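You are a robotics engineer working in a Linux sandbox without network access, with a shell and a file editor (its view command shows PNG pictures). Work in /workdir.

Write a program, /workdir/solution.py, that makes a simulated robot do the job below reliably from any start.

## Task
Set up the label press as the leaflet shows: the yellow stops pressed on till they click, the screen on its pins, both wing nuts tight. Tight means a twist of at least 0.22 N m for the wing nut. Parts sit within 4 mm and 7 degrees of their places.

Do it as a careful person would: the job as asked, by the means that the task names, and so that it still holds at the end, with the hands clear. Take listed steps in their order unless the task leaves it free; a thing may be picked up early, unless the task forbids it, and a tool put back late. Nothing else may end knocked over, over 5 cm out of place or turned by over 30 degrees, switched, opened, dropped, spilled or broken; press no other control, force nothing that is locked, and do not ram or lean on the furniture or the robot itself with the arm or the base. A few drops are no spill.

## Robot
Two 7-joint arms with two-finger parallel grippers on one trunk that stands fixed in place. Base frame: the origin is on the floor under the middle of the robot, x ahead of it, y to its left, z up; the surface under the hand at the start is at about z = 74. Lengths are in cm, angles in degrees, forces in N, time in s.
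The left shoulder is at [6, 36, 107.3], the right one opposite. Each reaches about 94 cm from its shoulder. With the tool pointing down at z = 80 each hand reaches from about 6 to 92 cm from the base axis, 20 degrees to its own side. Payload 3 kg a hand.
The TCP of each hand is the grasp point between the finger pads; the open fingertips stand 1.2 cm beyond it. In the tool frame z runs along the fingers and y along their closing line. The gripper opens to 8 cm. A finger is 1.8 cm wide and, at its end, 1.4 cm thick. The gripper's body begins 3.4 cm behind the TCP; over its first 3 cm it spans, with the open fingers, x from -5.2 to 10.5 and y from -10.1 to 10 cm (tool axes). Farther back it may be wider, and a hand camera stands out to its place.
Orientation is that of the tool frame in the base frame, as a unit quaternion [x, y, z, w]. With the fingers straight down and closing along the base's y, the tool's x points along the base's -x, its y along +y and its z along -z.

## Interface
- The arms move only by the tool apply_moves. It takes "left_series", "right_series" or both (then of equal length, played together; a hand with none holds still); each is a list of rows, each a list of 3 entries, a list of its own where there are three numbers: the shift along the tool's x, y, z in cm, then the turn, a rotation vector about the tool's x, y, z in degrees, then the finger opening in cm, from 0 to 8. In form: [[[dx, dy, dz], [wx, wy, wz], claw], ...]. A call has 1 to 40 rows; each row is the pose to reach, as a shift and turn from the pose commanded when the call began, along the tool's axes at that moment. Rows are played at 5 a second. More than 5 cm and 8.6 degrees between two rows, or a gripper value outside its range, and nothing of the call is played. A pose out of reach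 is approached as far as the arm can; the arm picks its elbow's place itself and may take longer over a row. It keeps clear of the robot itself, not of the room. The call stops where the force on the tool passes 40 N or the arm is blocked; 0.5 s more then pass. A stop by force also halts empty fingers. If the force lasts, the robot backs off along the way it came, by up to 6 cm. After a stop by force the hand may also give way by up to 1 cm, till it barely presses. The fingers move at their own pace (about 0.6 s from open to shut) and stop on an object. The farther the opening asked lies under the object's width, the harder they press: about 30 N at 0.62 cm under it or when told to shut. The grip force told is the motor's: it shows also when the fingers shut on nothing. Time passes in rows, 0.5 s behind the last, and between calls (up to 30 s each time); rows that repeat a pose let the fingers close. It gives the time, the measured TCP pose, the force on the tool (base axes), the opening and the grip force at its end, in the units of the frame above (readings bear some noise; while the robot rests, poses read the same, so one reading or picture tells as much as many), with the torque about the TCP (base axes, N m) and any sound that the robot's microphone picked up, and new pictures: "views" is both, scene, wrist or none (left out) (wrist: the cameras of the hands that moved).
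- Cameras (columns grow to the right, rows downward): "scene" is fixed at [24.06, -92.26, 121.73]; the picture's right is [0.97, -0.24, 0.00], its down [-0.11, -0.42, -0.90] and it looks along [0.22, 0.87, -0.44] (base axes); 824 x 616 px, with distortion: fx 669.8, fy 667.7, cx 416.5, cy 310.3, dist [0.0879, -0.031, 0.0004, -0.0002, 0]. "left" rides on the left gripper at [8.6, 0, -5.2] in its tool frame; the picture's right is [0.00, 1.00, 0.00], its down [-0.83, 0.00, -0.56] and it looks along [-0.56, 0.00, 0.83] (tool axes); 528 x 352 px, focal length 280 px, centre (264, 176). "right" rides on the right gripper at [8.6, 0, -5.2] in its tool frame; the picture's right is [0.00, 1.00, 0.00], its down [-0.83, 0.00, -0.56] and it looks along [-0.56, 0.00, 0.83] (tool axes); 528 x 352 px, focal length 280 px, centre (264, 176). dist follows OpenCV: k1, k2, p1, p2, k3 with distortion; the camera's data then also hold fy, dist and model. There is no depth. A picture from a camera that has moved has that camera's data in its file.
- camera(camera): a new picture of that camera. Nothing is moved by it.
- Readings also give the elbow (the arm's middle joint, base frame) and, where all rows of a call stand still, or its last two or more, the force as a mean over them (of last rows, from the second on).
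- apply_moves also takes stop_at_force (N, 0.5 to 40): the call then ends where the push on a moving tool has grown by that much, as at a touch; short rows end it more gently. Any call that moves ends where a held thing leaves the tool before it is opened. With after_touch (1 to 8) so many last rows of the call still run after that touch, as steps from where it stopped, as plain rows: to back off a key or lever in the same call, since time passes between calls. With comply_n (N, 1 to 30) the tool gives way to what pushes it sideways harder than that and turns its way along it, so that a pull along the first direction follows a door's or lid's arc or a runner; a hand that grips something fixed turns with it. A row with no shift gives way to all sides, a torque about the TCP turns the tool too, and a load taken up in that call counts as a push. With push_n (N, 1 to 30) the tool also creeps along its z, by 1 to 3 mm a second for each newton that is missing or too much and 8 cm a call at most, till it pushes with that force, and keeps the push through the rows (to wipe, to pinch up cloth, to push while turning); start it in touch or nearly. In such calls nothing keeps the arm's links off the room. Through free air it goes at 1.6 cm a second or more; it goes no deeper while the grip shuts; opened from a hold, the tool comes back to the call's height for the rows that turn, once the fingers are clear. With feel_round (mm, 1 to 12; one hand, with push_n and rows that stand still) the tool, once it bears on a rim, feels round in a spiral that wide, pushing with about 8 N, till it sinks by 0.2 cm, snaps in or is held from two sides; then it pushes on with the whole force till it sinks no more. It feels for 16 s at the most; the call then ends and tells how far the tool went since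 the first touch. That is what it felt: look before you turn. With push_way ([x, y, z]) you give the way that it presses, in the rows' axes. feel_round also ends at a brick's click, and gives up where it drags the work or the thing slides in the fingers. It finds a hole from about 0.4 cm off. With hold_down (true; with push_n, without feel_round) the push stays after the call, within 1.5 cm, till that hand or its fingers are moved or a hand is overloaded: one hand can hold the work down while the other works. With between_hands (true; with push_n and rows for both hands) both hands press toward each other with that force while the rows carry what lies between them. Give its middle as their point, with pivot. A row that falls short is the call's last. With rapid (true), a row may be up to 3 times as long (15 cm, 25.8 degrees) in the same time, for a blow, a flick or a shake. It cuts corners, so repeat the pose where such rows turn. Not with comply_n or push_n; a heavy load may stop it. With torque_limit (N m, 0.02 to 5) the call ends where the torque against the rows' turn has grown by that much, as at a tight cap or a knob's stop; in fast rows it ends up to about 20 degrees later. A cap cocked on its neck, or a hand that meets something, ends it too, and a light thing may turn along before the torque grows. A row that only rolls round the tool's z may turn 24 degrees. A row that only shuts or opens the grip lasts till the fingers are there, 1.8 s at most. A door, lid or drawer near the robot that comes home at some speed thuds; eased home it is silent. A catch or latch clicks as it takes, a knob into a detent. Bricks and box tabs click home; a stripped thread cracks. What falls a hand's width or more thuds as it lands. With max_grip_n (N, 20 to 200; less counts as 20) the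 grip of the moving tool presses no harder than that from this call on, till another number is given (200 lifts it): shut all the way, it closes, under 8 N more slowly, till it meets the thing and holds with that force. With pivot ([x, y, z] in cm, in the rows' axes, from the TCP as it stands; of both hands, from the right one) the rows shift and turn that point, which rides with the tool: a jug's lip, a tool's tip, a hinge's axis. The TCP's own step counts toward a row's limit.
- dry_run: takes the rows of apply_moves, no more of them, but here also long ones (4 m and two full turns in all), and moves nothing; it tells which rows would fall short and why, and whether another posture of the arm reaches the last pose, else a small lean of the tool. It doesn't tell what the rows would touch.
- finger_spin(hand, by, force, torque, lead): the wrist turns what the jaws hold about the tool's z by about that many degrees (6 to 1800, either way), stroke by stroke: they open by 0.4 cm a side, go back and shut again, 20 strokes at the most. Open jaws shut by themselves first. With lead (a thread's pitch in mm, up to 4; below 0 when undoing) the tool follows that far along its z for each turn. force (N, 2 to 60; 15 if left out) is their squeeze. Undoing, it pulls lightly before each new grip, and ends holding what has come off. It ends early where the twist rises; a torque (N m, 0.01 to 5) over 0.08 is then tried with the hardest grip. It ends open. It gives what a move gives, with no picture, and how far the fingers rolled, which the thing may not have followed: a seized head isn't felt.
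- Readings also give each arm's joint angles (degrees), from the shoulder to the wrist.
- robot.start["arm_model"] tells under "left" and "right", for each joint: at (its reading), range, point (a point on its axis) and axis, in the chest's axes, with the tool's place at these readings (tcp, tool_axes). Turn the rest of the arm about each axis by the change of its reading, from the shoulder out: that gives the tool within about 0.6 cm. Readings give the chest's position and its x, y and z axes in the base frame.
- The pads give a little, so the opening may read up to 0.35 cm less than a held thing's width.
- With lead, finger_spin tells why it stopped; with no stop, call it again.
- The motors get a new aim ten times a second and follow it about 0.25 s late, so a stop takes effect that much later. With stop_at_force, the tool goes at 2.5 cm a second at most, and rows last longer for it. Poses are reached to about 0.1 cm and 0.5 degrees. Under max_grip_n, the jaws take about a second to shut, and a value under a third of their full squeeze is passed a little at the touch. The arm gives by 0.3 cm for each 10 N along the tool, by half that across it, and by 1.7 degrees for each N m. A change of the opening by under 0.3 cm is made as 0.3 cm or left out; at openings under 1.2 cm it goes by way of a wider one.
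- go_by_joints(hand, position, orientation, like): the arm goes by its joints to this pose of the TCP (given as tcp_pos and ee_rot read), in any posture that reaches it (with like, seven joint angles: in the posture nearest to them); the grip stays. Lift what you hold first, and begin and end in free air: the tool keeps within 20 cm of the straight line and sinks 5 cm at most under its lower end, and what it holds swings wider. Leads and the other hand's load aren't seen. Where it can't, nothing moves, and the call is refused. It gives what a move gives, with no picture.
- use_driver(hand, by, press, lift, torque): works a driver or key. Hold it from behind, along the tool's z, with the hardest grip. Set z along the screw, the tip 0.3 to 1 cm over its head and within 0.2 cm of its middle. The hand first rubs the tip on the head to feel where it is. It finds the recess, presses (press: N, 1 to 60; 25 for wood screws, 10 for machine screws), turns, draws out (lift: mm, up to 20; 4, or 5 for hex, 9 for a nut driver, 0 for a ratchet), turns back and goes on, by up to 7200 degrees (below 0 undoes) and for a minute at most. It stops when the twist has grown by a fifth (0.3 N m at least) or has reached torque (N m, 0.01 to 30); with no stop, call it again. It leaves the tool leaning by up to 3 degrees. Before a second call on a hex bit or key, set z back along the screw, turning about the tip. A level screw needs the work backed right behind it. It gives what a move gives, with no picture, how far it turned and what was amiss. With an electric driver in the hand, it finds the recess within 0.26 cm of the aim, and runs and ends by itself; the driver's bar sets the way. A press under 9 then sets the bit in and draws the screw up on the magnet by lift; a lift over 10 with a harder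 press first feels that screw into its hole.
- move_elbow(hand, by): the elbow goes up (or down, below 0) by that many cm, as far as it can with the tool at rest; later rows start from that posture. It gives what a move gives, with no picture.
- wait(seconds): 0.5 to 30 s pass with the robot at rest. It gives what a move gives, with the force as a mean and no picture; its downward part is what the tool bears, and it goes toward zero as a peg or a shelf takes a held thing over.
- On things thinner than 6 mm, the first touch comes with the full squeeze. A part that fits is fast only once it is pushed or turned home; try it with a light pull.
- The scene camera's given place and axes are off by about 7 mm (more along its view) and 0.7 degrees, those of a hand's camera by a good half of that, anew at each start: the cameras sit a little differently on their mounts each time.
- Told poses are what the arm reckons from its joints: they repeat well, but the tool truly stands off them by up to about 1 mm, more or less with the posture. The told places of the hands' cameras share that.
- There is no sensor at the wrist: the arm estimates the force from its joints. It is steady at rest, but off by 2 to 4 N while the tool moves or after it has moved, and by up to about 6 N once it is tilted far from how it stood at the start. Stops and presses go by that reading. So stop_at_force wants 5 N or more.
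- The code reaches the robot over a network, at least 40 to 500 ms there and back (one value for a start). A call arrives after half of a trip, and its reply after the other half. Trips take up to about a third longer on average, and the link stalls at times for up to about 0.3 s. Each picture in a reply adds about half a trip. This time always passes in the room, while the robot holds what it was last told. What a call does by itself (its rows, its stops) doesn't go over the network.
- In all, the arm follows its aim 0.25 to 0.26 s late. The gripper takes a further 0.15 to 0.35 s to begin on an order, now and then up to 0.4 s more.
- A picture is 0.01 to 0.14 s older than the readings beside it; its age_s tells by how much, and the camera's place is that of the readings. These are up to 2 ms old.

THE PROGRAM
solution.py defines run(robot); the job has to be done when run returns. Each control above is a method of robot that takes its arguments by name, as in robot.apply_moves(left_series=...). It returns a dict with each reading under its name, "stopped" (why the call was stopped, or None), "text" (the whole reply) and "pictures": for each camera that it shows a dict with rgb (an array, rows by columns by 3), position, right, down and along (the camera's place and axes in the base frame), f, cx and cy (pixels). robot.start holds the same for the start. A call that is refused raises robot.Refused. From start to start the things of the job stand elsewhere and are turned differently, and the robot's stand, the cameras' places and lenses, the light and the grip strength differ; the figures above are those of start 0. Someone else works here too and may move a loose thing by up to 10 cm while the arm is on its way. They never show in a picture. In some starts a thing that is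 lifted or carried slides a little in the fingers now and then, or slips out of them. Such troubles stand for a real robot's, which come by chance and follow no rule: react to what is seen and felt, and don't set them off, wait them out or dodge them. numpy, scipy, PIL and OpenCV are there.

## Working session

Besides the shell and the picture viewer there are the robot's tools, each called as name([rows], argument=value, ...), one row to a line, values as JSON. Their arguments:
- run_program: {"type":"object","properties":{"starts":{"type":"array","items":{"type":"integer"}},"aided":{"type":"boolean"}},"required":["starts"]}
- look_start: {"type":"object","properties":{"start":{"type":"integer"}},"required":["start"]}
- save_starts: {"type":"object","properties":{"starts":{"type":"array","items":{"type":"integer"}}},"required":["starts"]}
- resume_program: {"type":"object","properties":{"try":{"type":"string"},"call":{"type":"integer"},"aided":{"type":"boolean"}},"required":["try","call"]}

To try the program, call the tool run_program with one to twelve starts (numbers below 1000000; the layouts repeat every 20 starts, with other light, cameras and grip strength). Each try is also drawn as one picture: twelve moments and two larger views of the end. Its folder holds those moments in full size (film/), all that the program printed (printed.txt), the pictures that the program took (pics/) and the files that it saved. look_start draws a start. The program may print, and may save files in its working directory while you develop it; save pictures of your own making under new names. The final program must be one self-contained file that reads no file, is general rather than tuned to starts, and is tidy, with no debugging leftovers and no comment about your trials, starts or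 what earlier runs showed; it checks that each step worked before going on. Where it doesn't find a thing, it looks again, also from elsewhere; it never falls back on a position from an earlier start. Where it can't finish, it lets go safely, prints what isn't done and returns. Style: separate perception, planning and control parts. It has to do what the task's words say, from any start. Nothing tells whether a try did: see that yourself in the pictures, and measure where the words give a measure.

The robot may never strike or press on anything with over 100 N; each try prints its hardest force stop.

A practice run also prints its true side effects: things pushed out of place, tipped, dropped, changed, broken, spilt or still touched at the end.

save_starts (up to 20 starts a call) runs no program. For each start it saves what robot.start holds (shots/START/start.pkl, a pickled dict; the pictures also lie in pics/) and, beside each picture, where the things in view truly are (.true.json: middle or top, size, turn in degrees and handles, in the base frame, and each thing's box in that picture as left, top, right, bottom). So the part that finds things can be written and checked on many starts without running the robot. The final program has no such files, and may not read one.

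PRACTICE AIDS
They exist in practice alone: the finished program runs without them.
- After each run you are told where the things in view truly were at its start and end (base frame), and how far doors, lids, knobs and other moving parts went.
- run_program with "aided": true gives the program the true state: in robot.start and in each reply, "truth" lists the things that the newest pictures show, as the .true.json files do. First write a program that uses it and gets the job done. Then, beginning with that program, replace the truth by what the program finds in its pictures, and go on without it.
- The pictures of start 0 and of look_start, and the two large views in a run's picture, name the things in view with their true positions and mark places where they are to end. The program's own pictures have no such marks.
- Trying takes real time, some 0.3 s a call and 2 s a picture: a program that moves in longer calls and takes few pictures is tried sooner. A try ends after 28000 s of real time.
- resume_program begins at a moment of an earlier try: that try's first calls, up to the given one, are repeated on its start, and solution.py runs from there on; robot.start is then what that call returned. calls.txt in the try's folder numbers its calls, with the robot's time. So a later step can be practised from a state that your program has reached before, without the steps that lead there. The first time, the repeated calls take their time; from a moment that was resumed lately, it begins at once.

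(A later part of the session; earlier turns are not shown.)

View /tmp/a.png

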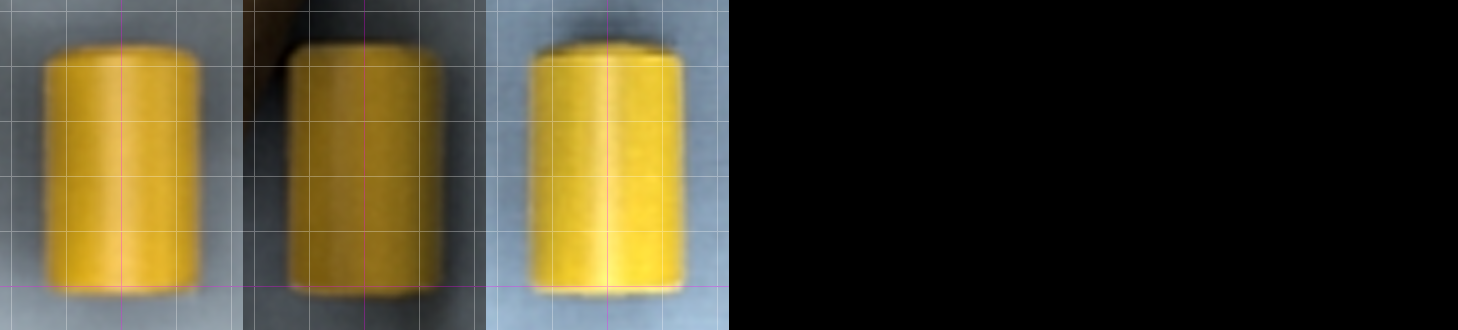

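```bash
cd /workdir && wc -l src/*.py && cat src/00_head.py src/10_geometry.py src/20_kit.py
```

```text
   15 src/00_head.py
  184 src/10_geometry.py
   82 src/20_kit.py
  164 src/22_kinds.py
   23 src/24_seats.py
  196 src/30_perception.py
   98 src/32_detection.py
   71 src/33_things.py
   40 src/34_calibration.py
  102 src/35_scene.py
  100 src/40_planning.py
  203 src/42_planner.py
   38 src/44_routes.py
  106 src/50_control.py
  213 src/52_job.py
 1635 total
"""Sets up the label press as its leaflet shows.

Lengths are in cm, angles in degrees, forces in N. Poses are 4 x 4 matrices.
The file has five parts: geometry, the kit's dimensions, perception, planning and control.
"""
import itertools
from dataclasses import dataclass, field
from functools import cached_property, lru_cache

import cv2
import numpy as np
from scipy import ndimage
from scipy.optimize import least_squares
from scipy.spatial.transform import Rotation


# ======================================================================================
# Geometry
# ======================================================================================

AHEAD, ACROSS, UP = np.eye(3)


def shift(x=0.0, y=0.0, z=0.0):
    pose = np.eye(4)
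    pose[:3, 3] = x, y, z
    return pose


def turn(x=0.0, y=0.0, z=0.0):
    """The pose that turns by this rotation vector."""
    pose = np.eye(4)
    pose[:3, :3] = cv2.Rodrigues(np.radians([float(x), float(y), float(z)]))[0]
    return pose


def flat_pose(x, y, z, yaw=0.0):
    return shift(x, y, z) @ turn(z=yaw)


def inverse(pose):
    result = np.eye(4)
    result[:3, :3] = pose[:3, :3].T
    result[:3, 3] = -pose[:3, :3].T @ pose[:3, 3]
    return result


def carry(pose, points):
    return np.asarray(points, float) @ pose[:3, :3].T + pose[:3, 3]


def rotation_vector(pose):
    return Rotation.from_matrix(pose[:3, :3]).as_rotvec(degrees=True)


def heading(vector):
    return np.degrees(np.arctan2(vector[1], vector[0]))


def wrap(angle, period=360.0):
    return (angle + period / 2) % period - period / 2


def unit(vector):
    return vector / np.linalg.norm(vector, axis=-1, keepdims=True)


def circle(radius, count):
    angles = np.linspace(0, 2 * np.pi, count, endpoint=False)
    return radius * np.c_[np.cos(angles), np.sin(angles)]


def spread(start, end, spacing):
    """Even steps from start to end, none longer than the spacing."""
    return np.linspace(start, end, max(1, int(np.ceil(np.linalg.norm(np.subtract(end, start)) / spacing))) + 1)


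def line_samples(start, end, spacing):
    """Points along a line, clear of its ends, with their directions."""
    count = int(np.clip(np.linalg.norm(end - start) / spacing + 0.37, 3, 24))
    steps = (np.arange(count)[:, None] + 0.75) / (count + 0.5)
    return np.c_[start + steps * (end - start), np.tile(unit(end - start), (count, 1))]


def ring_samples(x, y, z, radius, spacing):
    """Points round a level circle, with their directions."""
    way = circle(1.0, int(np.clip(2 * np.pi * radius / spacing + 0.37, 12, 48)))
    level = np.zeros(len(way))
    return np.c_[way * radius + (x, y), level + z, -way[:, 1], way[:, 0], level]


class Prism:
    """A convex, anticlockwise polygon drawn out along the z axis of its own frame."""

    def __init__(self, polygon, low, high, frame=np.eye(4)):
        self.polygon, self.low, self.high, self.frame = np.array(polygon, float), low, high, frame
        sides = unit(np.roll(self.polygon, -1, axis=0) - self.polygon)
        outward = np.c_[sides[:, 1], -sides[:, 0]]
        normals = np.vstack([np.c_[outward, np.zeros(len(sides))], UP, -UP])
        offsets = np.r_[(outward * self.polygon).sum(1), high, -low]
        self.normals = normals @ frame[:3, :3].T
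        self.offsets = offsets + self.normals @ frame[:3, 3]
        self.corners = carry(frame, [(x, y, z) for z in (low, high) for x, y in self.polygon])

    def distance(self, points):
        """Signed distance, never more than the true one."""
        return (points @ self.normals.T - self.offsets).max(-1)

    def hides(self, points, eye):
        """Which points lie behind or inside the prism for this eye."""
        depth = points @ self.normals.T - self.offsets + 0.015
        rate = (eye - points) @ self.normals.T
        crossing = -depth / np.where(np.abs(rate) < 1e-9, 1e-9, rate)
        enters = np.where(rate < 0, crossing, 0).max(1)
        leaves = np.where(rate >= 0, crossing, 1).min(1)
        return np.maximum(enters, 0) < leaves

    def outline(self, eye, spacing):
        count = len(self.polygon)
        bottom, top = self.corners[:count], self.corners[count:]
        pairs = [*zip(bottom, np.roll(bottom, -1, axis=0)), *zip(top, np.roll(top, -1, axis=0))]
        if count == 4:
            pairs += zip(bottom, top)
        return np.vstack([line_samples(a, b, spacing) for a, b in pairs])

    def skin(self, spacing):
        """Points all over the surface."""
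        ring = np.vstack([spread(a, b, spacing)[:-1] for a, b in zip(self.polygon, np.roll(self.polygon, -1, axis=0))])
        grid = np.array(list(itertools.product(*map(spread, ring.min(0), ring.max(0), [spacing] * 2))))
        sides = carry(self.frame, [(x, y, z) for z in spread(self.low, self.high, spacing) for x, y in ring])
        ends = carry(self.frame, [(x, y, z) for z in (self.low, self.high) for x, y in grid])
        return np.vstack([sides, ends[self.distance(ends) < 1e-6]])


class Cylinder(Prism):
    """Upright, with its lower and upper rims bevelled."""

    def __init__(self, x, y, radius, low, high, bevels=(0.0, 0.0)):
        super().__init__(circle(radius, 16) + (x, y), low, high)
        self.centre, self.radius = np.array([x, y]), radius
        self.wall = low + bevels[0], high - bevels[1]
        self.rings = [(z, radius) for z in self.wall]
        sides, offsets = self.normals[:16], self.offsets[:16]
        for bevel, end, way in zip(bevels, (low, high), (-1, 1)):
            if bevel:
                self.rings.append((end, radius - bevel))
                self.normals = np.vstack([self.normals, (sides + way * UP) / np.sqrt(2)])
                self.offsets = np.r_[self.offsets, (offsets + way * end - bevel) / np.sqrt(2)]

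    def outline(self, eye, spacing):
        parts = [ring_samples(*self.centre, z, radius, spacing) for z, radius in self.rings]
        away = eye[:2] - self.centre
        aside = np.arccos(min(1.0, self.radius / (np.linalg.norm(away) + 1e-9)))
        for angle in np.arctan2(away[1], away[0]) + np.array([aside, -aside]):
            foot = self.centre + self.radius * np.array([np.cos(angle), np.sin(angle)])
            parts.append(line_samples(np.r_[foot, self.wall[0]], np.r_[foot, self.wall[1]], spacing))
        return np.vstack(parts)


def rectangle(xs, ys):
    (x0, x1), (y0, y1) = sorted(xs), sorted(ys)
    return np.array([(x0, y0), (x1, y0), (x1, y1), (x0, y1)], float)


def box(xs, ys, zs):
    return Prism(rectangle(xs, ys), *zs)


class Shape:
    """Solids, and the rims (x, y, z, radius) of their holes."""

    def __init__(self, solids, rims=(), spacing=0.3):
        self.solids, self.rims, self.spacing = list(solids), list(rims), spacing
        self.corners = np.vstack([solid.corners for solid in self.solids])
        self.middle = (self.corners.min(0) + self.corners.max(0)) / 2
        self.radius = np.linalg.norm(self.corners - self.middle, axis=1).max()

    def outline(self, eye):
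        """Points on the edges, each with its direction."""
        return np.vstack([solid.outline(eye, self.spacing) for solid in self.solids]
                         + [ring_samples(*rim, self.spacing / 2) for rim in self.rims])

    def hides(self, points, eye):
        rays = points - eye
        nearest = np.clip(rays @ (self.middle - eye) / (rays ** 2).sum(1), 0, 1)[:, None] * rays + eye
        hidden = np.linalg.norm(nearest - self.middle, axis=1) < self.radius
        if hidden.any():
            hidden[hidden] = np.any([solid.hides(points[hidden], eye) for solid in self.solids], axis=0)
        return hidden

    def distance(self, points):
        return np.min([solid.distance(points) for solid in self.solids], axis=0)

    def skin(self, spacing):
        return np.vstack([solid.skin(spacing) for solid in self.solids])

    def bottom(self, pose):
        return carry(pose, self.corners)[:, 2].min()


# ======================================================================================
# The hand and the kit
# ======================================================================================

TABLE = 74.0
DOWN = turn(y=180)
MOUNT = shift(8.62, 0, -5.25) @ turn(y=-34.3) @ turn(z=90)
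SIDEWAYS = turn(x=90)
FINGERTIP = 1.2


def fingers(opening, margin=0.0):
    """Both fingers in the tool frame."""
    solids = []
    for frame in (turn(z=90) @ SIDEWAYS, turn(z=-90) @ SIDEWAYS):
        inner = opening / 2 - margin
        outer = opening / 2 + 1.4 + margin
        tip = [(inner, -0.8), (outer, -0.8), (outer, FINGERTIP + margin), (inner, FINGERTIP + margin)]
        shank = [(inner + 0.9, -4.2), (outer + 1.25, -4.2), (outer + 0.05, -0.6), (inner + 0.3, -0.6)]
        solids += [Prism(tip, -0.9 - margin, 0.9 + margin, frame), Prism(shank, -1.05 - margin, 1.05 + margin, frame)]
    return Shape(solids)


HAND = Shape([box((-2.0, 2.0), (-10.2, 10.2), (-12.5, -3.45)), box((-5.2, -2.0), (-1.6, 1.6), (-8.3, -4.55)),
              Prism([(7.5, -6.35), (9.3, -8.4), (11.2, -7.0), (9.7, -4.95)], -1.35, 1.35, SIDEWAYS),
              Prism([(2.0, -10.5), (8.5, -7.8), (8.1, -6.8), (2.0, -9.3)], -0.6, 0.6, SIDEWAYS)])
WRIST = Shape([Cylinder(0, 0, 3.4, -11.2, -9), Cylinder(0, 0, 4.7, -30, -11.2), box((-2, 2), (-10, 10), (-16, -12.5))])


# The press's frame lies on the table under the platen's middle; x points to the hinge.
BOARD_TOP, LEDGE_TOP, RAIL_TOP, TAIL_TOP = 1.5, 3.8, 5.8, 4.6
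PIN_TOP, LEDGE_PIN_TOP, STUD_TOP, POST_TOP, RING_TOP, SLOT_TOP = 2.6, 5.0, 7.3, 8.0, 2.7, 4.0
STOP_PINS = [(3.0, 3.7), (-3.0, 3.7), (-5.3, 0.0)]
PLATEN_PINS = [(2.5, 0.0), (-2.5, 0.0)]
REST_PINS = [(-8.0, 5.0), (-8.0, -5.0)]
LEDGE_PINS = [(8.0, 3.5), (8.0, -3.5)]
STUDS = [(10.0, 5.0), (10.0, -5.0)]
POST, RING, SLOT = (16.6, 0.0), (-1.0, 12.0), (-1.0, -12.5)
CHAMFER = 0.14

PRESS = Shape(
    [box((-10.46, 14.76), (-15.4, 15.4), (0, BOARD_TOP)),
     box((9.07, 13.97), (-8.19, 8.19), (3.3, RAIL_TOP - 0.06)),
     box((7.0, 9.07), (-8.19, 8.19), (3.33, LEDGE_TOP - 0.03)),
     box((13.97, 18.95), (-2.37, 2.37), (4.1, TAIL_TOP)),
     box((-6.37, 4.37), (-14.08, -10.92), (BOARD_TOP, SLOT_TOP - 0.06)),
     box((-5.6, 3.6), (-12.93, -12.07), (BOARD_TOP, SLOT_TOP - 0.06)),
     Cylinder(*RING, 2.93, BOARD_TOP, RING_TOP - 0.05),
     Cylinder(*POST, 0.39, TAIL_TOP, POST_TOP - CHAMFER)]
    + [box((12.0, 14.54), (8.56 * side, 9.85 * side), (BOARD_TOP, 5.46)) for side in (1, -1)]
    + [Cylinder(*pin, 0.33, BOARD_TOP, PIN_TOP - CHAMFER) for pin in STOP_PINS + PLATEN_PINS + REST_PINS]
    + [Cylinder(*pin, 0.28, LEDGE_TOP, LEDGE_PIN_TOP - CHAMFER) for pin in LEDGE_PINS]
    + [Cylinder(*stud, 0.29, RAIL_TOP, STUD_TOP - CHAMFER) for stud in STUDS],
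    [(*RING, RING_TOP - 0.05, 2.58)] + [(x, y, BOARD_TOP, 0.4) for x in (-9.3, 13.6) for y in (-14.32, 14.32)],
    spacing=0.8)


# A part's frame lies under its middle as it stands when fitted.
STOP = Shape([Cylinder(0, 0, 0.68, 0, 2.17, (0, 0.11))], [(0, 0, 0, 0.36)], 0.2)
PLATEN = Shape([box((-4.5, 4.5), (-2.9, 2.9), (0, 2))], [(*pin, 2, 0.4) for pin in PLATEN_PINS], 0.5)
REST = Shape([Cylinder(0, 0, 1.09, 0, 2.3, (0.12, 0.16))], [(0, 0, 2.3, 0.43)])
SCREEN = Shape([box((7 * side, 9 * side), (-7.5, 7.5), (0, 2)) for side in (1, -1)]
               + [box((-7, 7), (5.5 * side, 7.5 * side), (0, 2)) for side in (1, -1)]
               + [box((-7, 7), (-5.5, 5.5), (0, 0.05))], [(*pin, 2, 0.38) for pin in LEDGE_PINS], 0.7)
BAR = Shape([box((-2.4, 2.4), (-7, 7), (0, 0.6))], [(0, y, 0.6, 0.38) for _, y in STUDS], 0.5)
WASHER = Shape([Cylinder(0, 0, 1.09, 0, 0.22)], [(0, 0, 0.22, 0.38)], 0.2)
WING = [(0.7, 0.32), (1.2, 0.38), (1.97, 1.15), (1.92, 1.9), (1.6, 2.1), (1.25, 1.98), (0.7, 1.15)]
NUT = Shape([Cylinder(0, 0, 0.75, 0, 1.18)] + [Prism(WING, -0.18, 0.18, turn(z=yaw) @ SIDEWAYS) for yaw in (90, -90)],
            [(0, 0, z, 0.32) for z in (0, 1.18)], 0.2)
WEIGHT = Shape([Cylinder(0, 0, 2.2, 0, 1.2)], [(0, 0, 1.2, 0.5)])
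POT = Shape([Cylinder(0, 0, 2.5, 0, 4.7), Cylinder(0, 0, 2.6, 4.7, 5.65)])
SQUEEGEE = Shape([box((-4.5, 4.5), (-0.9, 0.9), (2.4, 6.05)), box((-4.5, 4.5), (-0.35, 0.35), (0, 2.4))], spacing=0.5)

# Things that are only in the way.
TRAY_TOP = 1.2
TRAY = Shape([box((-12.8, 12.8), (-2.4, 2.4), (0, 0.25))]
             + [box((-13, 13), (1.12 * side, 1.88 * side), (0.25, TRAY_TOP)) for side in (1, -1)], spacing=0.7)
BLOCK = Shape([box((-5.4, 5.4), (-2.8, 2.8), (0, 0.3)), box((-5.4, 5.4), (-1.6, 1.6), (0.3, 3.05)),
               box((-4.6, 4.6), (-0.43, 0.43), (0.3, 3.05))], spacing=0.5)
LEAFLET = Shape([Prism([(0, 0), (0.4, 0), (14.4, 26.3), (14.0, 26.5)], -21, 21, SIDEWAYS), box((0.4, 19.3), (-21, 21), (0, 0.1))],
                spacing=1.5)
```

```bash
cd /workdir && cat src/22_kinds.py src/24_seats.py src/40_planning.py
```

```text
# ---- How each kind of thing looks, rests and can be held ----

@dataclass
class Patch:
    """A level face of one colour, at some height over the thing's support. A halo round it lacks that colour."""
    colour: str
    height: float
    polygon: np.ndarray
    halo: float = 0.0


@dataclass
class Stance:
    """A way of resting: the thing's pose over a spot on its support, its look from above, and the span of headings to try."""
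    pose: np.ndarray
    patches: list
    span: float
    steady: bool = True


@dataclass
class Grip:
    """The tool's pose in the thing's frame, and the width between the fingers."""
    pose: np.ndarray
    width: float
    cost: float = 0.0


@dataclass(eq=False)
class Kind:
    """Twins are the turns about its axis that leave a thing the same. Only its holes tell it from its reverse."""
    name: str
    shape: Shape
    colour: str
    stances: list
    twins: int = 1
    grips: list = field(default_factory=list)
    count: int = 1
    supports: tuple = (0.0,)
    reverse: np.ndarray = None

    def __post_init__(self):
        self.turns = np.array([turn(z=360 * step / self.twins) for step in range(self.twins)])
        outline, grips = self.shape.outline(np.zeros(3))[:, :3], []
        for grip in self.grips:
            known = any(np.abs(self.turns @ other.pose - grip.pose).max((1, 2)).min() < 1e-3 for other in grips)
            if not known and HAND.distance(carry(inverse(grip.pose), outline)).min() > 0.3:
                grips.append(grip)
        self.grips = grips

    def spin(self, pose):
        """How far the heading of a thing at this pose may be mistaken; 0 if it has none."""
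        return 0.0 if self.twins > 2 and abs(pose[2, 2]) > 0.9 else min(12.0, 30 / self.shape.radius)


def slab(length, width):
    return rectangle((-length / 2, length / 2), (-width / 2, width / 2))


def upright(patches, span, steady=True):
    return Stance(np.eye(4), patches, span, steady)


def tipped(shape, rotation, patches, span):
    corners = carry(rotation, shape.corners)
    middle = (corners.min(0) + corners.max(0)) / 2
    return Stance(shift(-middle[0], -middle[1], -corners[:, 2].min()) @ rotation, patches, span)


def grip_along(point, width, axis, back, cost):
    """The fingers close along the axis at this point; the hand lies toward back."""
    pose = shift(*point)
    pose[:3, :3] = np.c_[np.cross(axis, -back), axis, -back]
    return Grip(pose, width, cost)


def straight(points, width, axis=ACROSS, back=UP, cost=0.0):
    return [grip_along(point, width, side * axis, back, cost) for point in points for side in (1, -1)]


def leaning(grips):
    """These grips, and each with the hand leaning either way for places that are hard to reach."""
    tip = shift(z=FINGERTIP)
    return grips + [Grip(grip.pose @ shift(z=-0.3) @ tip @ turn(y=angle) @ inverse(tip), grip.width, grip.cost + 8)
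                    for grip in grips for angle in (20, -20)]


def slanted(shape, point, width, axis, ups):
    """Grips that serve two stances, a quarter turn apart, with the hand leaning either way."""
    grips = []
    for (first, second), (angle, heights) in itertools.product(itertools.permutations(ups), [(52, (1.58, 1.8)), (58, (1.8, 1.62))]):
        lifts = [max(0, height - ((point - shape.corners) @ up).max()) * up for up, height in zip((first, second), heights)]
        back = np.cos(np.radians(angle)) * first + np.sin(np.radians(angle)) * second
        side = np.sign(np.cross(axis, -back) @ first)
        grips.append(grip_along(point + sum(lifts), width, side * axis, back, 3.0))
    return grips


def barrel_grips(shape, width, length, height, ends):
    """Grips on a thing that stands on one of its ends or lies on its side."""
    middle, lying = shape.middle, max(0, FINGERTIP + 0.12 - np.abs(shape.corners[:, 0]).max())
    grips = leaning(straight([(lying, 0, height)], width, back=AHEAD) + straight([(lying, 0, length / 2)], length, UP, AHEAD, 3))
    grips += straight([(lying, 0, height + aside) for aside in (0.7, -0.7)], width, back=AHEAD, cost=6)
    grips += straight([(lying, aside, length / 2) for aside in (0.45, -0.45)], length, UP, AHEAD, 8)
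    for end in ends:
        grips += leaning(straight([middle + 0.85 * end * UP], width, back=end * UP))
        grips += straight([middle + 1.5 * end * UP], width, back=end * UP, cost=5)
        grips += slanted(shape, np.array([0, 0, height]), width, ACROSS, [AHEAD, end * UP])
    return grips


LYING, UPSIDE_DOWN = turn(y=90), turn(y=180)
NUT_OUTLINE = np.array([(-1.05, 0.75), (-0.7, 1.15), (0.1, 1.95), (0.9, 1.9), (1.0, 1.3), (0.1, 0.7)])
NUT_OUTLINE = np.vstack([NUT_OUTLINE, NUT_OUTLINE[::-1] * (1, -1)])
STOP_END = [Patch("yellow", height, circle(0.62, 16), 0.9) for height in (0.3, 2.0)]
SCREEN_FRAME = np.vstack([slab(18, 15), slab(18, 15)[:1], slab(14, 11)[:1], slab(14, 11)[::-1]])

STOPS = Kind("yellow stop", STOP, "yellow",
             [upright(STOP_END, 0), tipped(STOP, LYING, [Patch("yellow", 0.75, slab(2.15, 1.25), 0.9)], 180),
              tipped(STOP, UPSIDE_DOWN, STOP_END, 0)],
             24, barrel_grips(STOP, 1.35, 2.17, 1.08, (1, -1)), 3, reverse=shift(z=2.17) @ UPSIDE_DOWN)
PLATENS = Kind("platen", PLATEN, "pale", [upright([Patch("pale", 2, slab(9, 5.8), 2), Patch("other", 0, slab(9, 5.8), 2)], 180)],
               2, leaning(straight([(0, 0, 1.9)], 5.8) + straight([(2.5, 0, 1.9), (-2.5, 0, 1.9)], 5.8, cost=6)))
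RESTS = Kind("rubber rest", REST, "dark",
             [upright([Patch("dark", height, circle(1.08, 16), 1.2) for height in (0.1, 2.27)], 0),
              tipped(REST, LYING, [Patch("dark", 1.2, slab(2.3, 2.1), 1.2)], 180)],
             24, barrel_grips(REST, 2.18, 2.27, 1.13, (1,)), 2)
SCREENS = Kind("screen", SCREEN, "other", [upright([Patch("green", 0, slab(12, 9), 2), Patch("wood", 2, SCREEN_FRAME, 2)], 180)],
               1, straight([(0, 6.5, 1.9), (0, -6.5, 1.9)], 2.0) + straight([(-8, 0, 1.9), (8, 0, 1.9)], 2.0, AHEAD, cost=12),
               reverse=turn(z=180))
BARS = Kind("clamp bar", BAR, "pale", [upright([Patch("pale", 0.6, slab(4.8, 14), 2)], 180)],
            2, [grip for aside in (0, 2.5, -2.5, 5, -5) for grip in straight([(0, aside, FINGERTIP + 0.12)], 4.8, AHEAD, cost=2 * abs(aside))],
            supports=(TRAY_TOP, 0.0))
WASHERS = Kind("washer", WASHER, "pale", [upright([Patch("pale", 0.22, circle(1.08, 16), 0.9)], 0)],
               4, straight([(0, 0, FINGERTIP + 0.04)], 2.18), 2, supports=(TRAY_TOP, 0.0))
NUTS = Kind("wing nut", NUT, "brass",
            [upright([Patch("brass", 1.3, slab(0.9, 3.8), 0.9)], 180), tipped(NUT, LYING, [Patch("brass", 0.85, NUT_OUTLINE, 0.8)], 360)],
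            2, barrel_grips(NUT, 3.95, 1.5, 1.3, (1,)), 2)
WEIGHTS = Kind("counterweight", WEIGHT, "dark", [upright([Patch("dark", height, circle(2.2, 24), 1.5) for height in (0.1, 1.2)], 0)],
               24, leaning(straight([(0, 0, FINGERTIP + 0.2)], 4.4)), 2)
POTS = Kind("ink pot", POT, "other", [upright([Patch("red", 5.65, circle(2.6, 24), 1.5), Patch("other", 0, circle(2.4, 24))], 0)],
            24, leaning(straight([(0, 0, 5.4)], 5.2)))
SQUEEGEES = Kind(
    "squeegee", SQUEEGEE, "other",
    [upright([Patch("wood", 5.9, slab(9, 1.7), 2), Patch("wood", 3, slab(9, 1.7), 2)], 180, steady=False),
     tipped(SQUEEGEE, SIDEWAYS, [Patch("wood", 1.7, rectangle((-4.5, 4.5), (-3, 0.6)), 1.5),
                                 Patch("green", 1.2, rectangle((-4.5, 4.5), (0.7, 3)), 1.5)], 360),
     tipped(SQUEEGEE, LYING, [Patch("wood", 9, rectangle((-0.6, 3), (-0.9, 0.9)), 1.5),
                              Patch("green", 9, rectangle((-3, -0.7), (-0.35, 0.35)), 1.0)], 360)],
    2, leaning(straight([(0, 0, 5.4)], 1.8)) + straight([(x, 0.45, 3.02) for x in (0, 2.5, -2.5)], 6.05, UP, ACROSS)
    + straight([(3.5, 0, 4.2)], 1.8, ACROSS, AHEAD)
    + slanted(SQUEEGEE, np.array([2.6, 0, 4.3]), 1.8, ACROSS, [UP, AHEAD])
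    + [grip for side in (1, -1) for grip in slanted(SQUEEGEE, np.array([2.2, 0, 3.02]), 6.05, UP, [side * ACROSS, AHEAD])])

PRESSES = Kind("press", PRESS, "other", [upright([Patch("red", RAIL_TOP, rectangle((8.5, 14), (-8.2, 8.2))),
                                                  Patch("wood", BOARD_TOP, rectangle((-10.4, 6), (-15.4, 15.4)), 2)], 120)])
LEAFLETS = Kind("leaflet", LEAFLET, "other", [upright([Patch("other", 0, rectangle((0, 2), (-21, 21))),
                                                       Patch("table", 0, rectangle((-2, 0), (-21, 21)))]
                                                      + [Patch("other", 0, rectangle((0, 1.5), (15 * side, 21 * side)), 3)
                                                         for side in (1, -1)], 90)])
TRAYS = Kind("tray", TRAY, "other", [upright([Patch("other", 0.8, slab(26, 4.6), 1.5)], 180)])
BLOCKS = Kind("slotted block", BLOCK, "wood", [upright([Patch("wood", 0.3, slab(10.8, 5.6), 1.5), Patch("wood", 3, slab(10.8, 3.2))], 180)])


# ---- Where the parts go, in the leaflet's order ----

@dataclass
class Seat:
    """A part's pose on the press. Over the last stretch of its way down it is guided by a pin or a wall."""
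    kind: Kind
    pose: np.ndarray
    guided: float


BAR_TOP = RAIL_TOP + 0.6
WASHER_TOP = BAR_TOP + 0.22
SEATS = (
    [Seat(STOPS, shift(*pin, BOARD_TOP), PIN_TOP - BOARD_TOP) for pin in STOP_PINS]
    + [Seat(PLATENS, shift(0.02, -0.02, BOARD_TOP), STOP.corners[:, 2].max())]
    + [Seat(RESTS, shift(*pin, BOARD_TOP), PIN_TOP - BOARD_TOP) for pin in REST_PINS]
    + [Seat(SCREENS, shift(-0.05, 0, LEDGE_TOP), RAIL_TOP - LEDGE_TOP), Seat(BARS, shift(STUDS[0][0], 0, RAIL_TOP), STUD_TOP - RAIL_TOP)]
    + [Seat(WASHERS, shift(*stud, BAR_TOP), STUD_TOP - BAR_TOP) for stud in STUDS]
    + [Seat(NUTS, shift(*stud, WASHER_TOP), STUD_TOP - WASHER_TOP) for stud in STUDS]
    + [Seat(WEIGHTS, shift(*POST, height), POST_TOP - height) for height in (TAIL_TOP, TAIL_TOP + 1.2)]
    + [Seat(POTS, shift(*RING, BOARD_TOP), RING_TOP - BOARD_TOP), Seat(SQUEEGEES, shift(*SLOT, BOARD_TOP), SLOT_TOP - BOARD_TOP)])

# ======================================================================================
# Planning
# ======================================================================================

def tool_yaw(pose):
    return heading([pose[..., 1, 1] - pose[..., 0, 0], -pose[..., 1, 0] - pose[..., 0, 1]])


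def split_turn(pose):
    """A tool's orientation as a heading and, after it, a lean (a level rotation vector)."""
    yaw = tool_yaw(pose)
    return yaw, rotation_vector(turn(z=-yaw) @ pose @ inverse(DOWN))


def tool_pose(position, yaw=0.0, pitch=0.0, roll=0.0):
    """The fingers point down and the camera looks along the heading. Pitch raises the camera's side."""
    return flat_pose(*position, yaw) @ turn(roll, pitch) @ DOWN


def viewing_pose(target, distance, yaw=0.0, pitch=0.0):
    """The tool's pose that has the target in the middle of its camera's picture."""
    return tool_pose(target, yaw, pitch) @ turn(*rotation_vector(MOUNT)) @ shift(z=-distance) @ inverse(MOUNT)


def path_between(start, goal, yaw_change=None, step=4.0, swing=7.5):
    """Poses along a straight way, easing in and out."""
    (yaw, lean), (goal_yaw, goal_lean) = split_turn(start), split_turn(goal)
    yaw_change = wrap(goal_yaw - yaw) if yaw_change is None else yaw_change
    way = goal[:3, 3] - start[:3, 3]
    rows = max(np.linalg.norm(way) / step, np.hypot(yaw_change, 1.3 * np.linalg.norm(goal_lean - lean)) / swing)
    count = int(np.ceil(rows + 1e-6))
    speeds = np.ones(count) if count < 3 else np.r_[0.35, 0.7, np.ones(count - 2), 0.7, 0.35]
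    return [tool_pose(start[:3, 3] + share * way, yaw + share * yaw_change) @ DOWN @ turn(*(lean + share * (goal_lean - lean))) @ DOWN
            for share in np.cumsum(speeds) / speeds.sum()]


class Kinematics:
    """An arm's joints. It works on many postures at once."""

    def __init__(self, model, chest):
        self.rest = np.array(model["at"], float)
        self.low, self.high = np.array(model["range"], float).T
        self.points = carry(chest, model["point"])
        self.axes = unit(np.array(model["axis"], float) @ chest[:3, :3].T)
        tool = shift(*model["tcp"])
        tool[:3, :3] = Rotation.from_matrix(np.array(model["tool_axes"], float).T).as_matrix()
        self.tool = chest @ tool
        self.shoulder = self.points[0]
        self.cross = np.cross(np.eye(3), self.axes[:, None])

    def links(self, joints):
        """How far each link has moved from its rest, as poses."""
        angles = np.radians(joints - self.rest)[..., None, None]
        turns = np.eye(3) + np.sin(angles) * self.cross + (1 - np.cos(angles)) * self.cross @ self.cross
        links = np.tile(np.eye(4), (len(joints), 7, 1, 1))
        links[..., :3, :3] = turns
        links[..., :3, 3] = self.points - (turns @ self.points[..., None])[..., 0]
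        for joint in range(1, 7):
            links[:, joint] = links[:, joint - 1] @ links[:, joint]
        return links

    def bearing(self, pose):
        return heading((pose[..., :3, 3] - self.shoulder).T)

    def roll_for(self, pose):
        """The last joint's angle for this pose's heading with the tool pointing down."""
        change = tool_yaw(pose) - tool_yaw(self.tool) - self.bearing(pose) + self.bearing(self.tool)
        middle = (self.low[6] + self.high[6]) / 2
        return middle + wrap(self.rest[6] + change * np.sign(self.axes[6, 2]) - middle)

    def yaw_change(self, start, goal):
        """The turn between two poses that keeps the last joint clear of its ends."""
        rolled = (self.roll_for(goal) - self.roll_for(start)) * np.sign(self.axes[6, 2])
        return rolled + self.bearing(goal) - self.bearing(start)

    def postures(self, poses):
        """Elbow-up joint angles for these poses, and the room (degrees) that each leaves to the joints' ends."""
        poses = np.array(poses)
        joints = np.tile([0, 15, 0, 120, 0, 45, 0.0], (len(poses), 1))
        joints[:, 0] = self.bearing(poses) * np.sign(self.axes[0, 2])
        joints[:, 6] = self.roll_for(poses)
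        ease = np.array([1, 1, 0.3, 1, 1, 1, 1])
        for _ in range(24):
            links = self.links(joints)
            tools = links[:, 6] @ self.tool
            axes = (links[..., :3, :3] @ self.axes[..., None])[..., 0]
            points = (links[..., :3, :3] @ self.points[..., None])[..., 0] + links[..., :3, 3]
            twist = Rotation.from_matrix(poses[:, :3, :3] @ tools[:, :3, :3].transpose(0, 2, 1)).as_rotvec()
            error = np.c_[(poses[:, :3, 3] - tools[:, :3, 3]) / 30, twist]
            jacobian = np.concatenate([np.cross(axes, tools[:, None, :3, 3] - points) / 30, axes], axis=2)
            eased = jacobian * ease[:, None]
            gram = jacobian.transpose(0, 2, 1) @ eased + 0.002 * np.eye(6)
            step = np.degrees(eased @ np.linalg.solve(gram, error[..., None]))[..., 0]
            joints += step / np.maximum(1, np.abs(step).max(1, keepdims=True) / 15)
            joints[:, 3] = np.maximum(joints[:, 3], 28)
        room = np.minimum(joints - self.low, self.high - joints).min(1)
        room = np.minimum(room, 2 * (joints[:, 3] - 28))
        return joints, np.where(np.linalg.norm(error, axis=1) < 0.015, room, -1.0)
```

```bash
cd /workdir && cat src/42_planner.py src/44_routes.py src/50_control.py
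```

```text
# ---- Room for the hand ----

HAND_SKIN, WRIST_SKIN = HAND.skin(1.05), WRIST.skin(3.0)
BALL = unit(np.array([way for way in itertools.product((-1, -0.4, 0.4, 1), (-1, -0.4, 0.4, 1), (-1, 0))]))


@lru_cache(None)
def finger_skin(opening):
    return fingers(opening).skin(0.45)


def spread_over(poses, points):
    """The same points carried by each of many poses."""
    return points @ poses[:, :3, :3].transpose(0, 2, 1) + poses[:, None, :3, 3]


class Relief:
    """The heights of all that stands on the table, widened by several margins."""

    CELL = 0.15
    MARGINS = (0.15, 0.45, 0.9, 1.5)
    COSTS = (12.0, 4.0, 1.0, 0.0)

    def __init__(self, scene, *left_out):
        self.low = scene.low
        self.size = ((scene.high - scene.low) / self.CELL).astype(int)
        heights = np.full(self.size, TABLE, np.float32)
        for shape, pose in scene.bodies(*left_out) + scene.clutter:
            for solid in shape.solids:
                self.add(heights, solid, pose)
        sizes = [2 * round(margin / self.CELL) + 1 for margin in self.MARGINS]
        self.levels = [cv2.dilate(heights, cv2.getStructuringElement(cv2.MORPH_ELLIPSE, (size, size))) for size in sizes]

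    def cells(self, points):
        return np.clip(((points[..., :2] - self.low) / self.CELL + 0.5).astype(int), 0, self.size - 1)

    def add(self, heights, solid, pose):
        corners = self.cells(carry(pose, solid.corners))
        window = tuple(slice(low, high + 1) for low, high in zip(corners.min(0), corners.max(0)))
        points = self.low + self.CELL * np.moveaxis(np.mgrid[window], 0, 2)
        normals = solid.normals @ pose[:3, :3].T
        rise = np.where(np.abs(normals[:, 2]) < 1e-6, 1e-6, normals[:, 2])
        crossings = (solid.offsets + normals @ pose[:3, 3] - points @ normals[:, :2].T) / rise
        top, bottom = crossings[..., rise > 0].min(2), crossings[..., rise < 0].max(2)
        heights[window] = np.maximum(heights[window], np.where(top >= bottom, top, TABLE))

    def gaps(self, points, levels=slice(None)):
        """For each margin, the least height of each set of points over what lies under them."""
        cells = self.cells(points) @ (self.size[1], 1)
        return np.array([(points[..., 2] - level.take(cells)).min(-1) for level in self.levels[levels]])

    def crowding(self, tools, openings):
        """What it costs to come down to each of these poses: nothing in the open, endless where the hand would strike."""
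        body = self.gaps(spread_over(tools, HAND_SKIN), slice(1, None)) > 0.15
        body = body[[0, 0, 1, 2]] & (self.gaps(spread_over(tools, WRIST_SKIN), slice(3, None)) > 0.7)
        clear = [body & (self.gaps(spread_over(tools, finger_skin(round(opening, 1)))) > -0.03) for opening in openings]
        return np.where(clear, np.array(self.COSTS)[:, None], np.inf).min(1)

    def rise_for(self, tools, opening, load=()):
        """How far these poses have to be raised to pass over everything."""
        points = np.vstack([finger_skin(round(opening, 1))[::4], HAND_SKIN, WRIST_SKIN] + [carry(pose, shape.skin(1.0)) for shape, pose in load])
        return -self.gaps(spread_over(np.array(tools), points), slice(3, None)).min()


def strain(kinematics, relief, tools):
    """What it costs the arm to stand at each of these poses."""
    joints, room = kinematics.postures(np.vstack([tools, shift(z=7) @ tools]))
    links, room = kinematics.links(joints[:len(tools)]), room.reshape(2, -1).min(0)
    elbow, wrist, roll = [spread_over(links[:, joint], kinematics.points[joint][None]) for joint in (3, 5, 6)]
    centres = np.concatenate([roll, wrist, 0.7 * wrist + 0.3 * elbow], axis=1)
    clear = relief.gaps((centres[:, :, None] + 6.5 * BALL).reshape(len(tools), -1, 3), slice(3, None))[0] > 1
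    return np.where(clear & (room > 3), np.maximum(0, 20 - room) ** 2 / 20, np.inf)


# ---- Ways to bring a thing to its seat ----

@dataclass
class Hold:
    """An arm's grip on a thing at one place."""
    arm: object
    grip: Grip
    tool: np.ndarray
    opening: float
    cost: float


@dataclass
class Transfer:
    take: Hold
    give: Hold
    final: bool


def tool_poses(kind, pose, grip):
    """The ways to make a grip on a thing at this pose, with the hand above it and the fingers side by side."""
    tools = pose @ kind.turns @ grip.pose
    tools = tools[tools[:, 2, 2] < -np.cos(np.radians(63))]
    skew = np.abs(tools[:, 2, 1])
    return tools[skew < min(0.45, skew.min(initial=1) + 0.1)]


def eased(tools, grip, shape):
    """Slanted poses made a little more upright: a thing that is set down so tips onto its base by itself."""
    for tool in tools:
        pitch = split_turn(tool)[1][1]
        lean = tool @ turn(y=-np.sign(pitch) * np.clip(abs(pitch) - 27, 0, 5))
        yield shift(z=shape.bottom(tool @ inverse(grip.pose)) - shape.bottom(lean @ inverse(grip.pose))) @ lean


class Planner:
    """Plans the moves of one thing. It may be set down on the way, to be turned over or to change hands."""

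    TRANSFER_COST = 14.0
    SPARES, SPARE_COSTS = np.array([1.6, 0.8, 0.45]), np.array([0.0, 2.0, 8.0])

    def __init__(self, scene, arms, thing, failed):
        self.scene, self.arms, self.thing, self.kind, self.failed = scene, arms, thing, thing.kind, failed
        self.relief = Relief(scene, thing)

    def holds(self, poses, giving=False):
        """The best hold on the thing for each pose, arm and grip."""
        best = {}
        for number, grip in enumerate(self.kind.grips):
            options = [(place, tool) for place, pose in enumerate(poses) for tool in tool_poses(self.kind, pose, grip)]
            if not options:
                continue
            places, tools = map(np.array, zip(*options))
            if giving:
                tools = np.array(list(eased(tools, grip, self.kind.shape)))
            openings = np.minimum(8, grip.width + self.SPARES)
            costs = self.relief.crowding(tools, openings) + self.SPARE_COSTS[:, None]
            free = np.isfinite(costs.min(0))
            if not free.any():
                continue
            places, tools, costs = places[free], tools[free], costs[:, free]
            for arm in self.arms:
                totals = costs.min(0) + grip.cost + strain(arm.kinematics, self.relief, tools) + self.mistrust(arm, tools)
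                for index in np.argsort(-totals)[np.isinf(totals).sum():]:
                    opening = openings[costs[:, index].argmin()]
                    best[places[index], arm, number] = Hold(arm, grip, tools[index], opening, totals[index])
        return best

    def mistrust(self, arm, tools):
        """Poses like those that went wrong cost more, and so does a camera that looks back at the robot."""
        costs = 0.3 * tools[:, 0, 0] + 0.3
        for hold in self.failed:
            near = np.linalg.norm(tools[:, :3, 3] - hold.tool[:3, 3], axis=1) < 2
            costs = costs + 15 * (hold.arm is arm) * near * (np.abs(tools - hold.tool)[:, :3, :3].max((1, 2)) < 0.4)
        return costs

    def spots(self, count):
        """Roomy places on the bare table, well apart and not far from the press."""
        points = self.scene.bare
        taken = np.uint8(self.relief.levels[0] < TABLE + 0.05)
        room = cv2.distanceTransform(taken, cv2.DIST_L2, 3)[tuple(self.relief.cells(points).T)] * Relief.CELL
        room = np.minimum(room, [self.scene.margin(point) - 2 for point in points]) - self.kind.shape.radius
        merit = np.minimum(room, 5) - 0.07 * np.linalg.norm(points - self.scene.press[:2, 3], axis=1)
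        merit = np.where(room > 1.2, merit - 0.04 * np.linalg.norm(points - self.thing.pose[:2, 3], axis=1), -np.inf)
        spots = []
        while len(spots) < count and np.isfinite(merit.max()):
            spots.append(points[merit.argmax()])
            merit[np.linalg.norm(points - spots[-1], axis=1) < 11] = -np.inf
        return spots

    def stations(self, count):
        """Poses at which the thing may be set down."""
        poses = []
        for spot, stance in itertools.product(self.spots(count), self.kind.stances):
            if stance.steady and not (stance.pose[2, 2] < -0.9):
                yaws = range(0, 360, 30) if stance.span else [0]
                poses += [flat_pose(*spot, TABLE, yaw) @ stance.pose for yaw in yaws]
        return poses

    def plan(self, goal):
        """The next transfer on the cheapest way to the goal, or None."""
        start, finish = self.holds([self.thing.pose]), self.holds([goal])
        for hold in finish.values():
            hold.cost += 25 * (hold.tool[2, 2] > -0.99) + 50 * (hold.tool[2, 2] > -0.9)
        if not start or not finish:
            return None
        least = min(hold.cost for hold in start.values()) + min(hold.cost for hold in finish.values())
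        for count, extra in ((0, 12), (2, 45), (8, np.inf)):
            cost, transfer = self.cheapest(start, finish, self.stations(count))
            if cost < least + extra:
                return transfer
        return None

    def cheapest(self, start, finish, stations):
        takes = self.holds(stations)
        gives = self.holds(stations, giving=True)
        onward = {key[1:]: (hold.cost, hold, True) for key, hold in finish.items()}
        for _ in range(3):
            values = {}
            for (place, *way), hold in takes.items():
                values[place] = min(values.get(place, np.inf), hold.cost + onward.get(tuple(way), [np.inf])[0])
            for (place, *way), hold in gives.items():
                cost = hold.cost + self.TRANSFER_COST + values.get(place, np.inf)
                if cost < onward.get(tuple(way), [np.inf])[0]:
                    onward[tuple(way)] = cost, hold, False
        ways = [(hold.cost + onward[key[1:]][0], Transfer(hold, *onward[key[1:]][1:])) for key, hold in start.items() if key[1:] in onward]
        return min(ways, key=lambda way: way[0], default=(np.inf, None))


# ---- Routes and vantage points ----

def at_height(pose, height):
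    return shift(z=height - pose[2, 3]) @ pose


def route(kinematics, relief, start, goal, opening, load=(), clearance=2.0):
    """Poses from start to goal: up, over everything with the fingers pointing down, and down again."""
    height = max(start[2, 3], goal[2, 3])
    first, last = at_height(start, height), at_height(goal, height)
    stops = [first, last]
    if abs(kinematics.yaw_change(first, last)) > 40 or np.linalg.norm(first[:2, 3] - last[:2, 3]) > 20:
        stops[1:1] = [tool_pose(pose[:3, 3], tool_yaw(pose)) for pose in (first, last)]
    across = [pose for a, b in zip(stops, stops[1:]) for pose in path_between(a, b, kinematics.yaw_change(a, b), 3.4)]
    nearest = min(37.0, *(np.linalg.norm(pose[:2, 3] - kinematics.shoulder[:2]) for pose in stops))
    for pose in across:
        away = pose[:2, 3] - kinematics.shoulder[:2]
        pose[:2, 3] += unit(away) * max(0, nearest - np.linalg.norm(away))
    lift = shift(z=max(0, relief.rise_for([first] + across, opening, load) + clearance))
    return path_between(start, lift @ first) + [lift @ pose for pose in across] + path_between(lift @ last, goal)


def vantage(scene, arms, target, yaws, distance, pitches):
    """The easiest arm and pose for a clear look at a point, or None. What is named first is preferred."""
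    relief, best = Relief(scene), (np.inf, None)
    choices = list(itertools.product(enumerate(yaws), enumerate(pitches), enumerate((distance, distance + 6))))
    tools = np.array([viewing_pose(target, away, yaw, pitch) for (_, yaw), (_, pitch), (_, away) in choices])
    costs = np.array([0.5 * a + 2 * b + 3 * c for (a, _), (b, _), (c, _) in choices])
    costs += relief.crowding(shift(z=-2) @ tools, [8.0])[0]
    costs += [20 * any(shape.hides(carry(inverse(pose), [target]), carry(inverse(pose) @ tool, MOUNT[:3, 3]))[0]
                       for shape, pose in scene.bodies() if shape.distance(carry(inverse(pose), target)) > 0) for tool in tools]
    for rank, arm in enumerate(arms):
        totals = costs + strain(arm.kinematics, relief, tools) + 4 * rank
        if totals.min() < best[0]:
            best = totals.min(), (arm, tools[totals.argmin()])
    return best[1]

# ======================================================================================
# Control
# ======================================================================================

class Setback(Exception):
    """A step did not go as planned."""


class Lost(Setback):
    """A thing is not where it was thought to be."""

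    def __init__(self, thing, around=None):
        super().__init__(f"the {thing.kind.name} is not where it was")
        self.thing, self.around = thing, thing.middle if around is None else around


@dataclass
class Load:
    """A thing in a hand: its pose in the tool frame, and a picture of it just after the fingers shut."""
    arm: object
    thing: Thing
    pose: np.ndarray
    view: View


class Arm:
    """One arm. It keeps track of the pose that it was last told, since all moves count from that."""

    def __init__(self, robot, side):
        self.robot, self.side = robot, side
        self.outward = 1 if side == "left" else -1
        self.camera = Camera()
        chest = shift(*robot.start["chest position"])
        chest[:3, :3] = np.array(robot.start["chest axes"]).T
        self.kinematics = Kinematics(robot.start["arm_model"][side], chest)
        self.skew, self.stopped = np.zeros(3), None
        self.read(robot.start)
        self.pose, self.opening = self.measured.copy(), min(8.0, self.gap)

    def read(self, reply):
        self.reply = reply
        if self.side + "_tcp_pos" in reply:
            self.measured = shift(*(reply[self.side + "_tcp_pos"] + self.skew))
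            self.measured[:3, :3] = Rotation.from_quat(reply[self.side + "_ee_rot"]).as_matrix()
            self.gap = reply[self.side + "_finger_gap"]
            self.force = np.array(reply[self.side + "_ft_force"])
            self.torque = np.array(reply[self.side + "_ft_torque"])
            self.joints = np.array(reply[self.side + "_joint angles"])

    def rows(self, poses):
        moves = [inverse(self.pose) @ pose for pose in poses]
        return {self.side + "_series": [[move[:3, 3].tolist(), rotation_vector(move).tolist(), float(self.opening)]
                                        for move in moves]}

    def rebase(self, offset):
        """Shifts all of this arm's poses, so that both arms agree on where things are."""
        self.camera.bias = shift(*offset) @ self.camera.bias
        self.skew, self.pose, self.measured = self.skew + offset, shift(*offset) @ self.pose, shift(*offset) @ self.measured

    def play(self, poses, guard=False, **options):
        """Goes through the poses; true if nothing stopped the tool or held it back."""
        for first in range(0, len(poses), 40):
            part = poses[first:first + 40]
            self.read(self.robot.apply_moves(**self.rows(part), **options))
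            self.pose, self.stopped = part[-1], self.reply["stopped"]
            if not self.stopped and not self.arrived():
                self.read(self.robot.wait(seconds=0.5))
            if self.stopped or not self.arrived():
                self.pose = self.measured.copy()
                return False
        return True

    def arrived(self):
        miss = pose_error(inverse(self.pose) @ self.measured)
        return np.linalg.norm(miss[:3]) < 0.7 and np.linalg.norm(miss[3:]) < 2.5

    def move(self, goal, step=4.0, **options):
        return self.play(path_between(self.pose, goal, self.kinematics.yaw_change(self.pose, goal), step), **options)

    def set_opening(self, opening, **options):
        self.opening = float(np.clip(opening, 0, 8))
        self.play([self.pose], **options)

    def lower(self, goal, force, slow=0.6):
        """Comes gently down to a pose. Gives how far above it a touch stopped the tool."""
        near = shift(z=slow) @ goal
        poses = path_between(self.pose, near, step=0.4) if self.pose[2, 3] > near[2, 3] else []
        poses += path_between(poses[-1] if poses else self.pose, goal, step=0.1)
        self.play(poses, stop_at_force=force)
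        return self.measured[2, 3] - goal[2, 3]

    def release(self, opening):
        """Lets go and draws the fingers straight up."""
        self.set_opening(opening)
        self.move(shift(z=3.0) @ self.pose, step=1.0)

    def look(self):
        """A new picture. The camera's place also tells most finely where the tool stands."""
        view = View(self.robot.camera(camera=self.side)["pictures"][self.side], self.camera, self.gap)
        change = 0.5 * (view.tool[:3, 3] - self.measured[:3, 3])
        self.skew = self.skew + change
        self.measured[:3, 3] += change
        self.pose = view.tool
        return view
```

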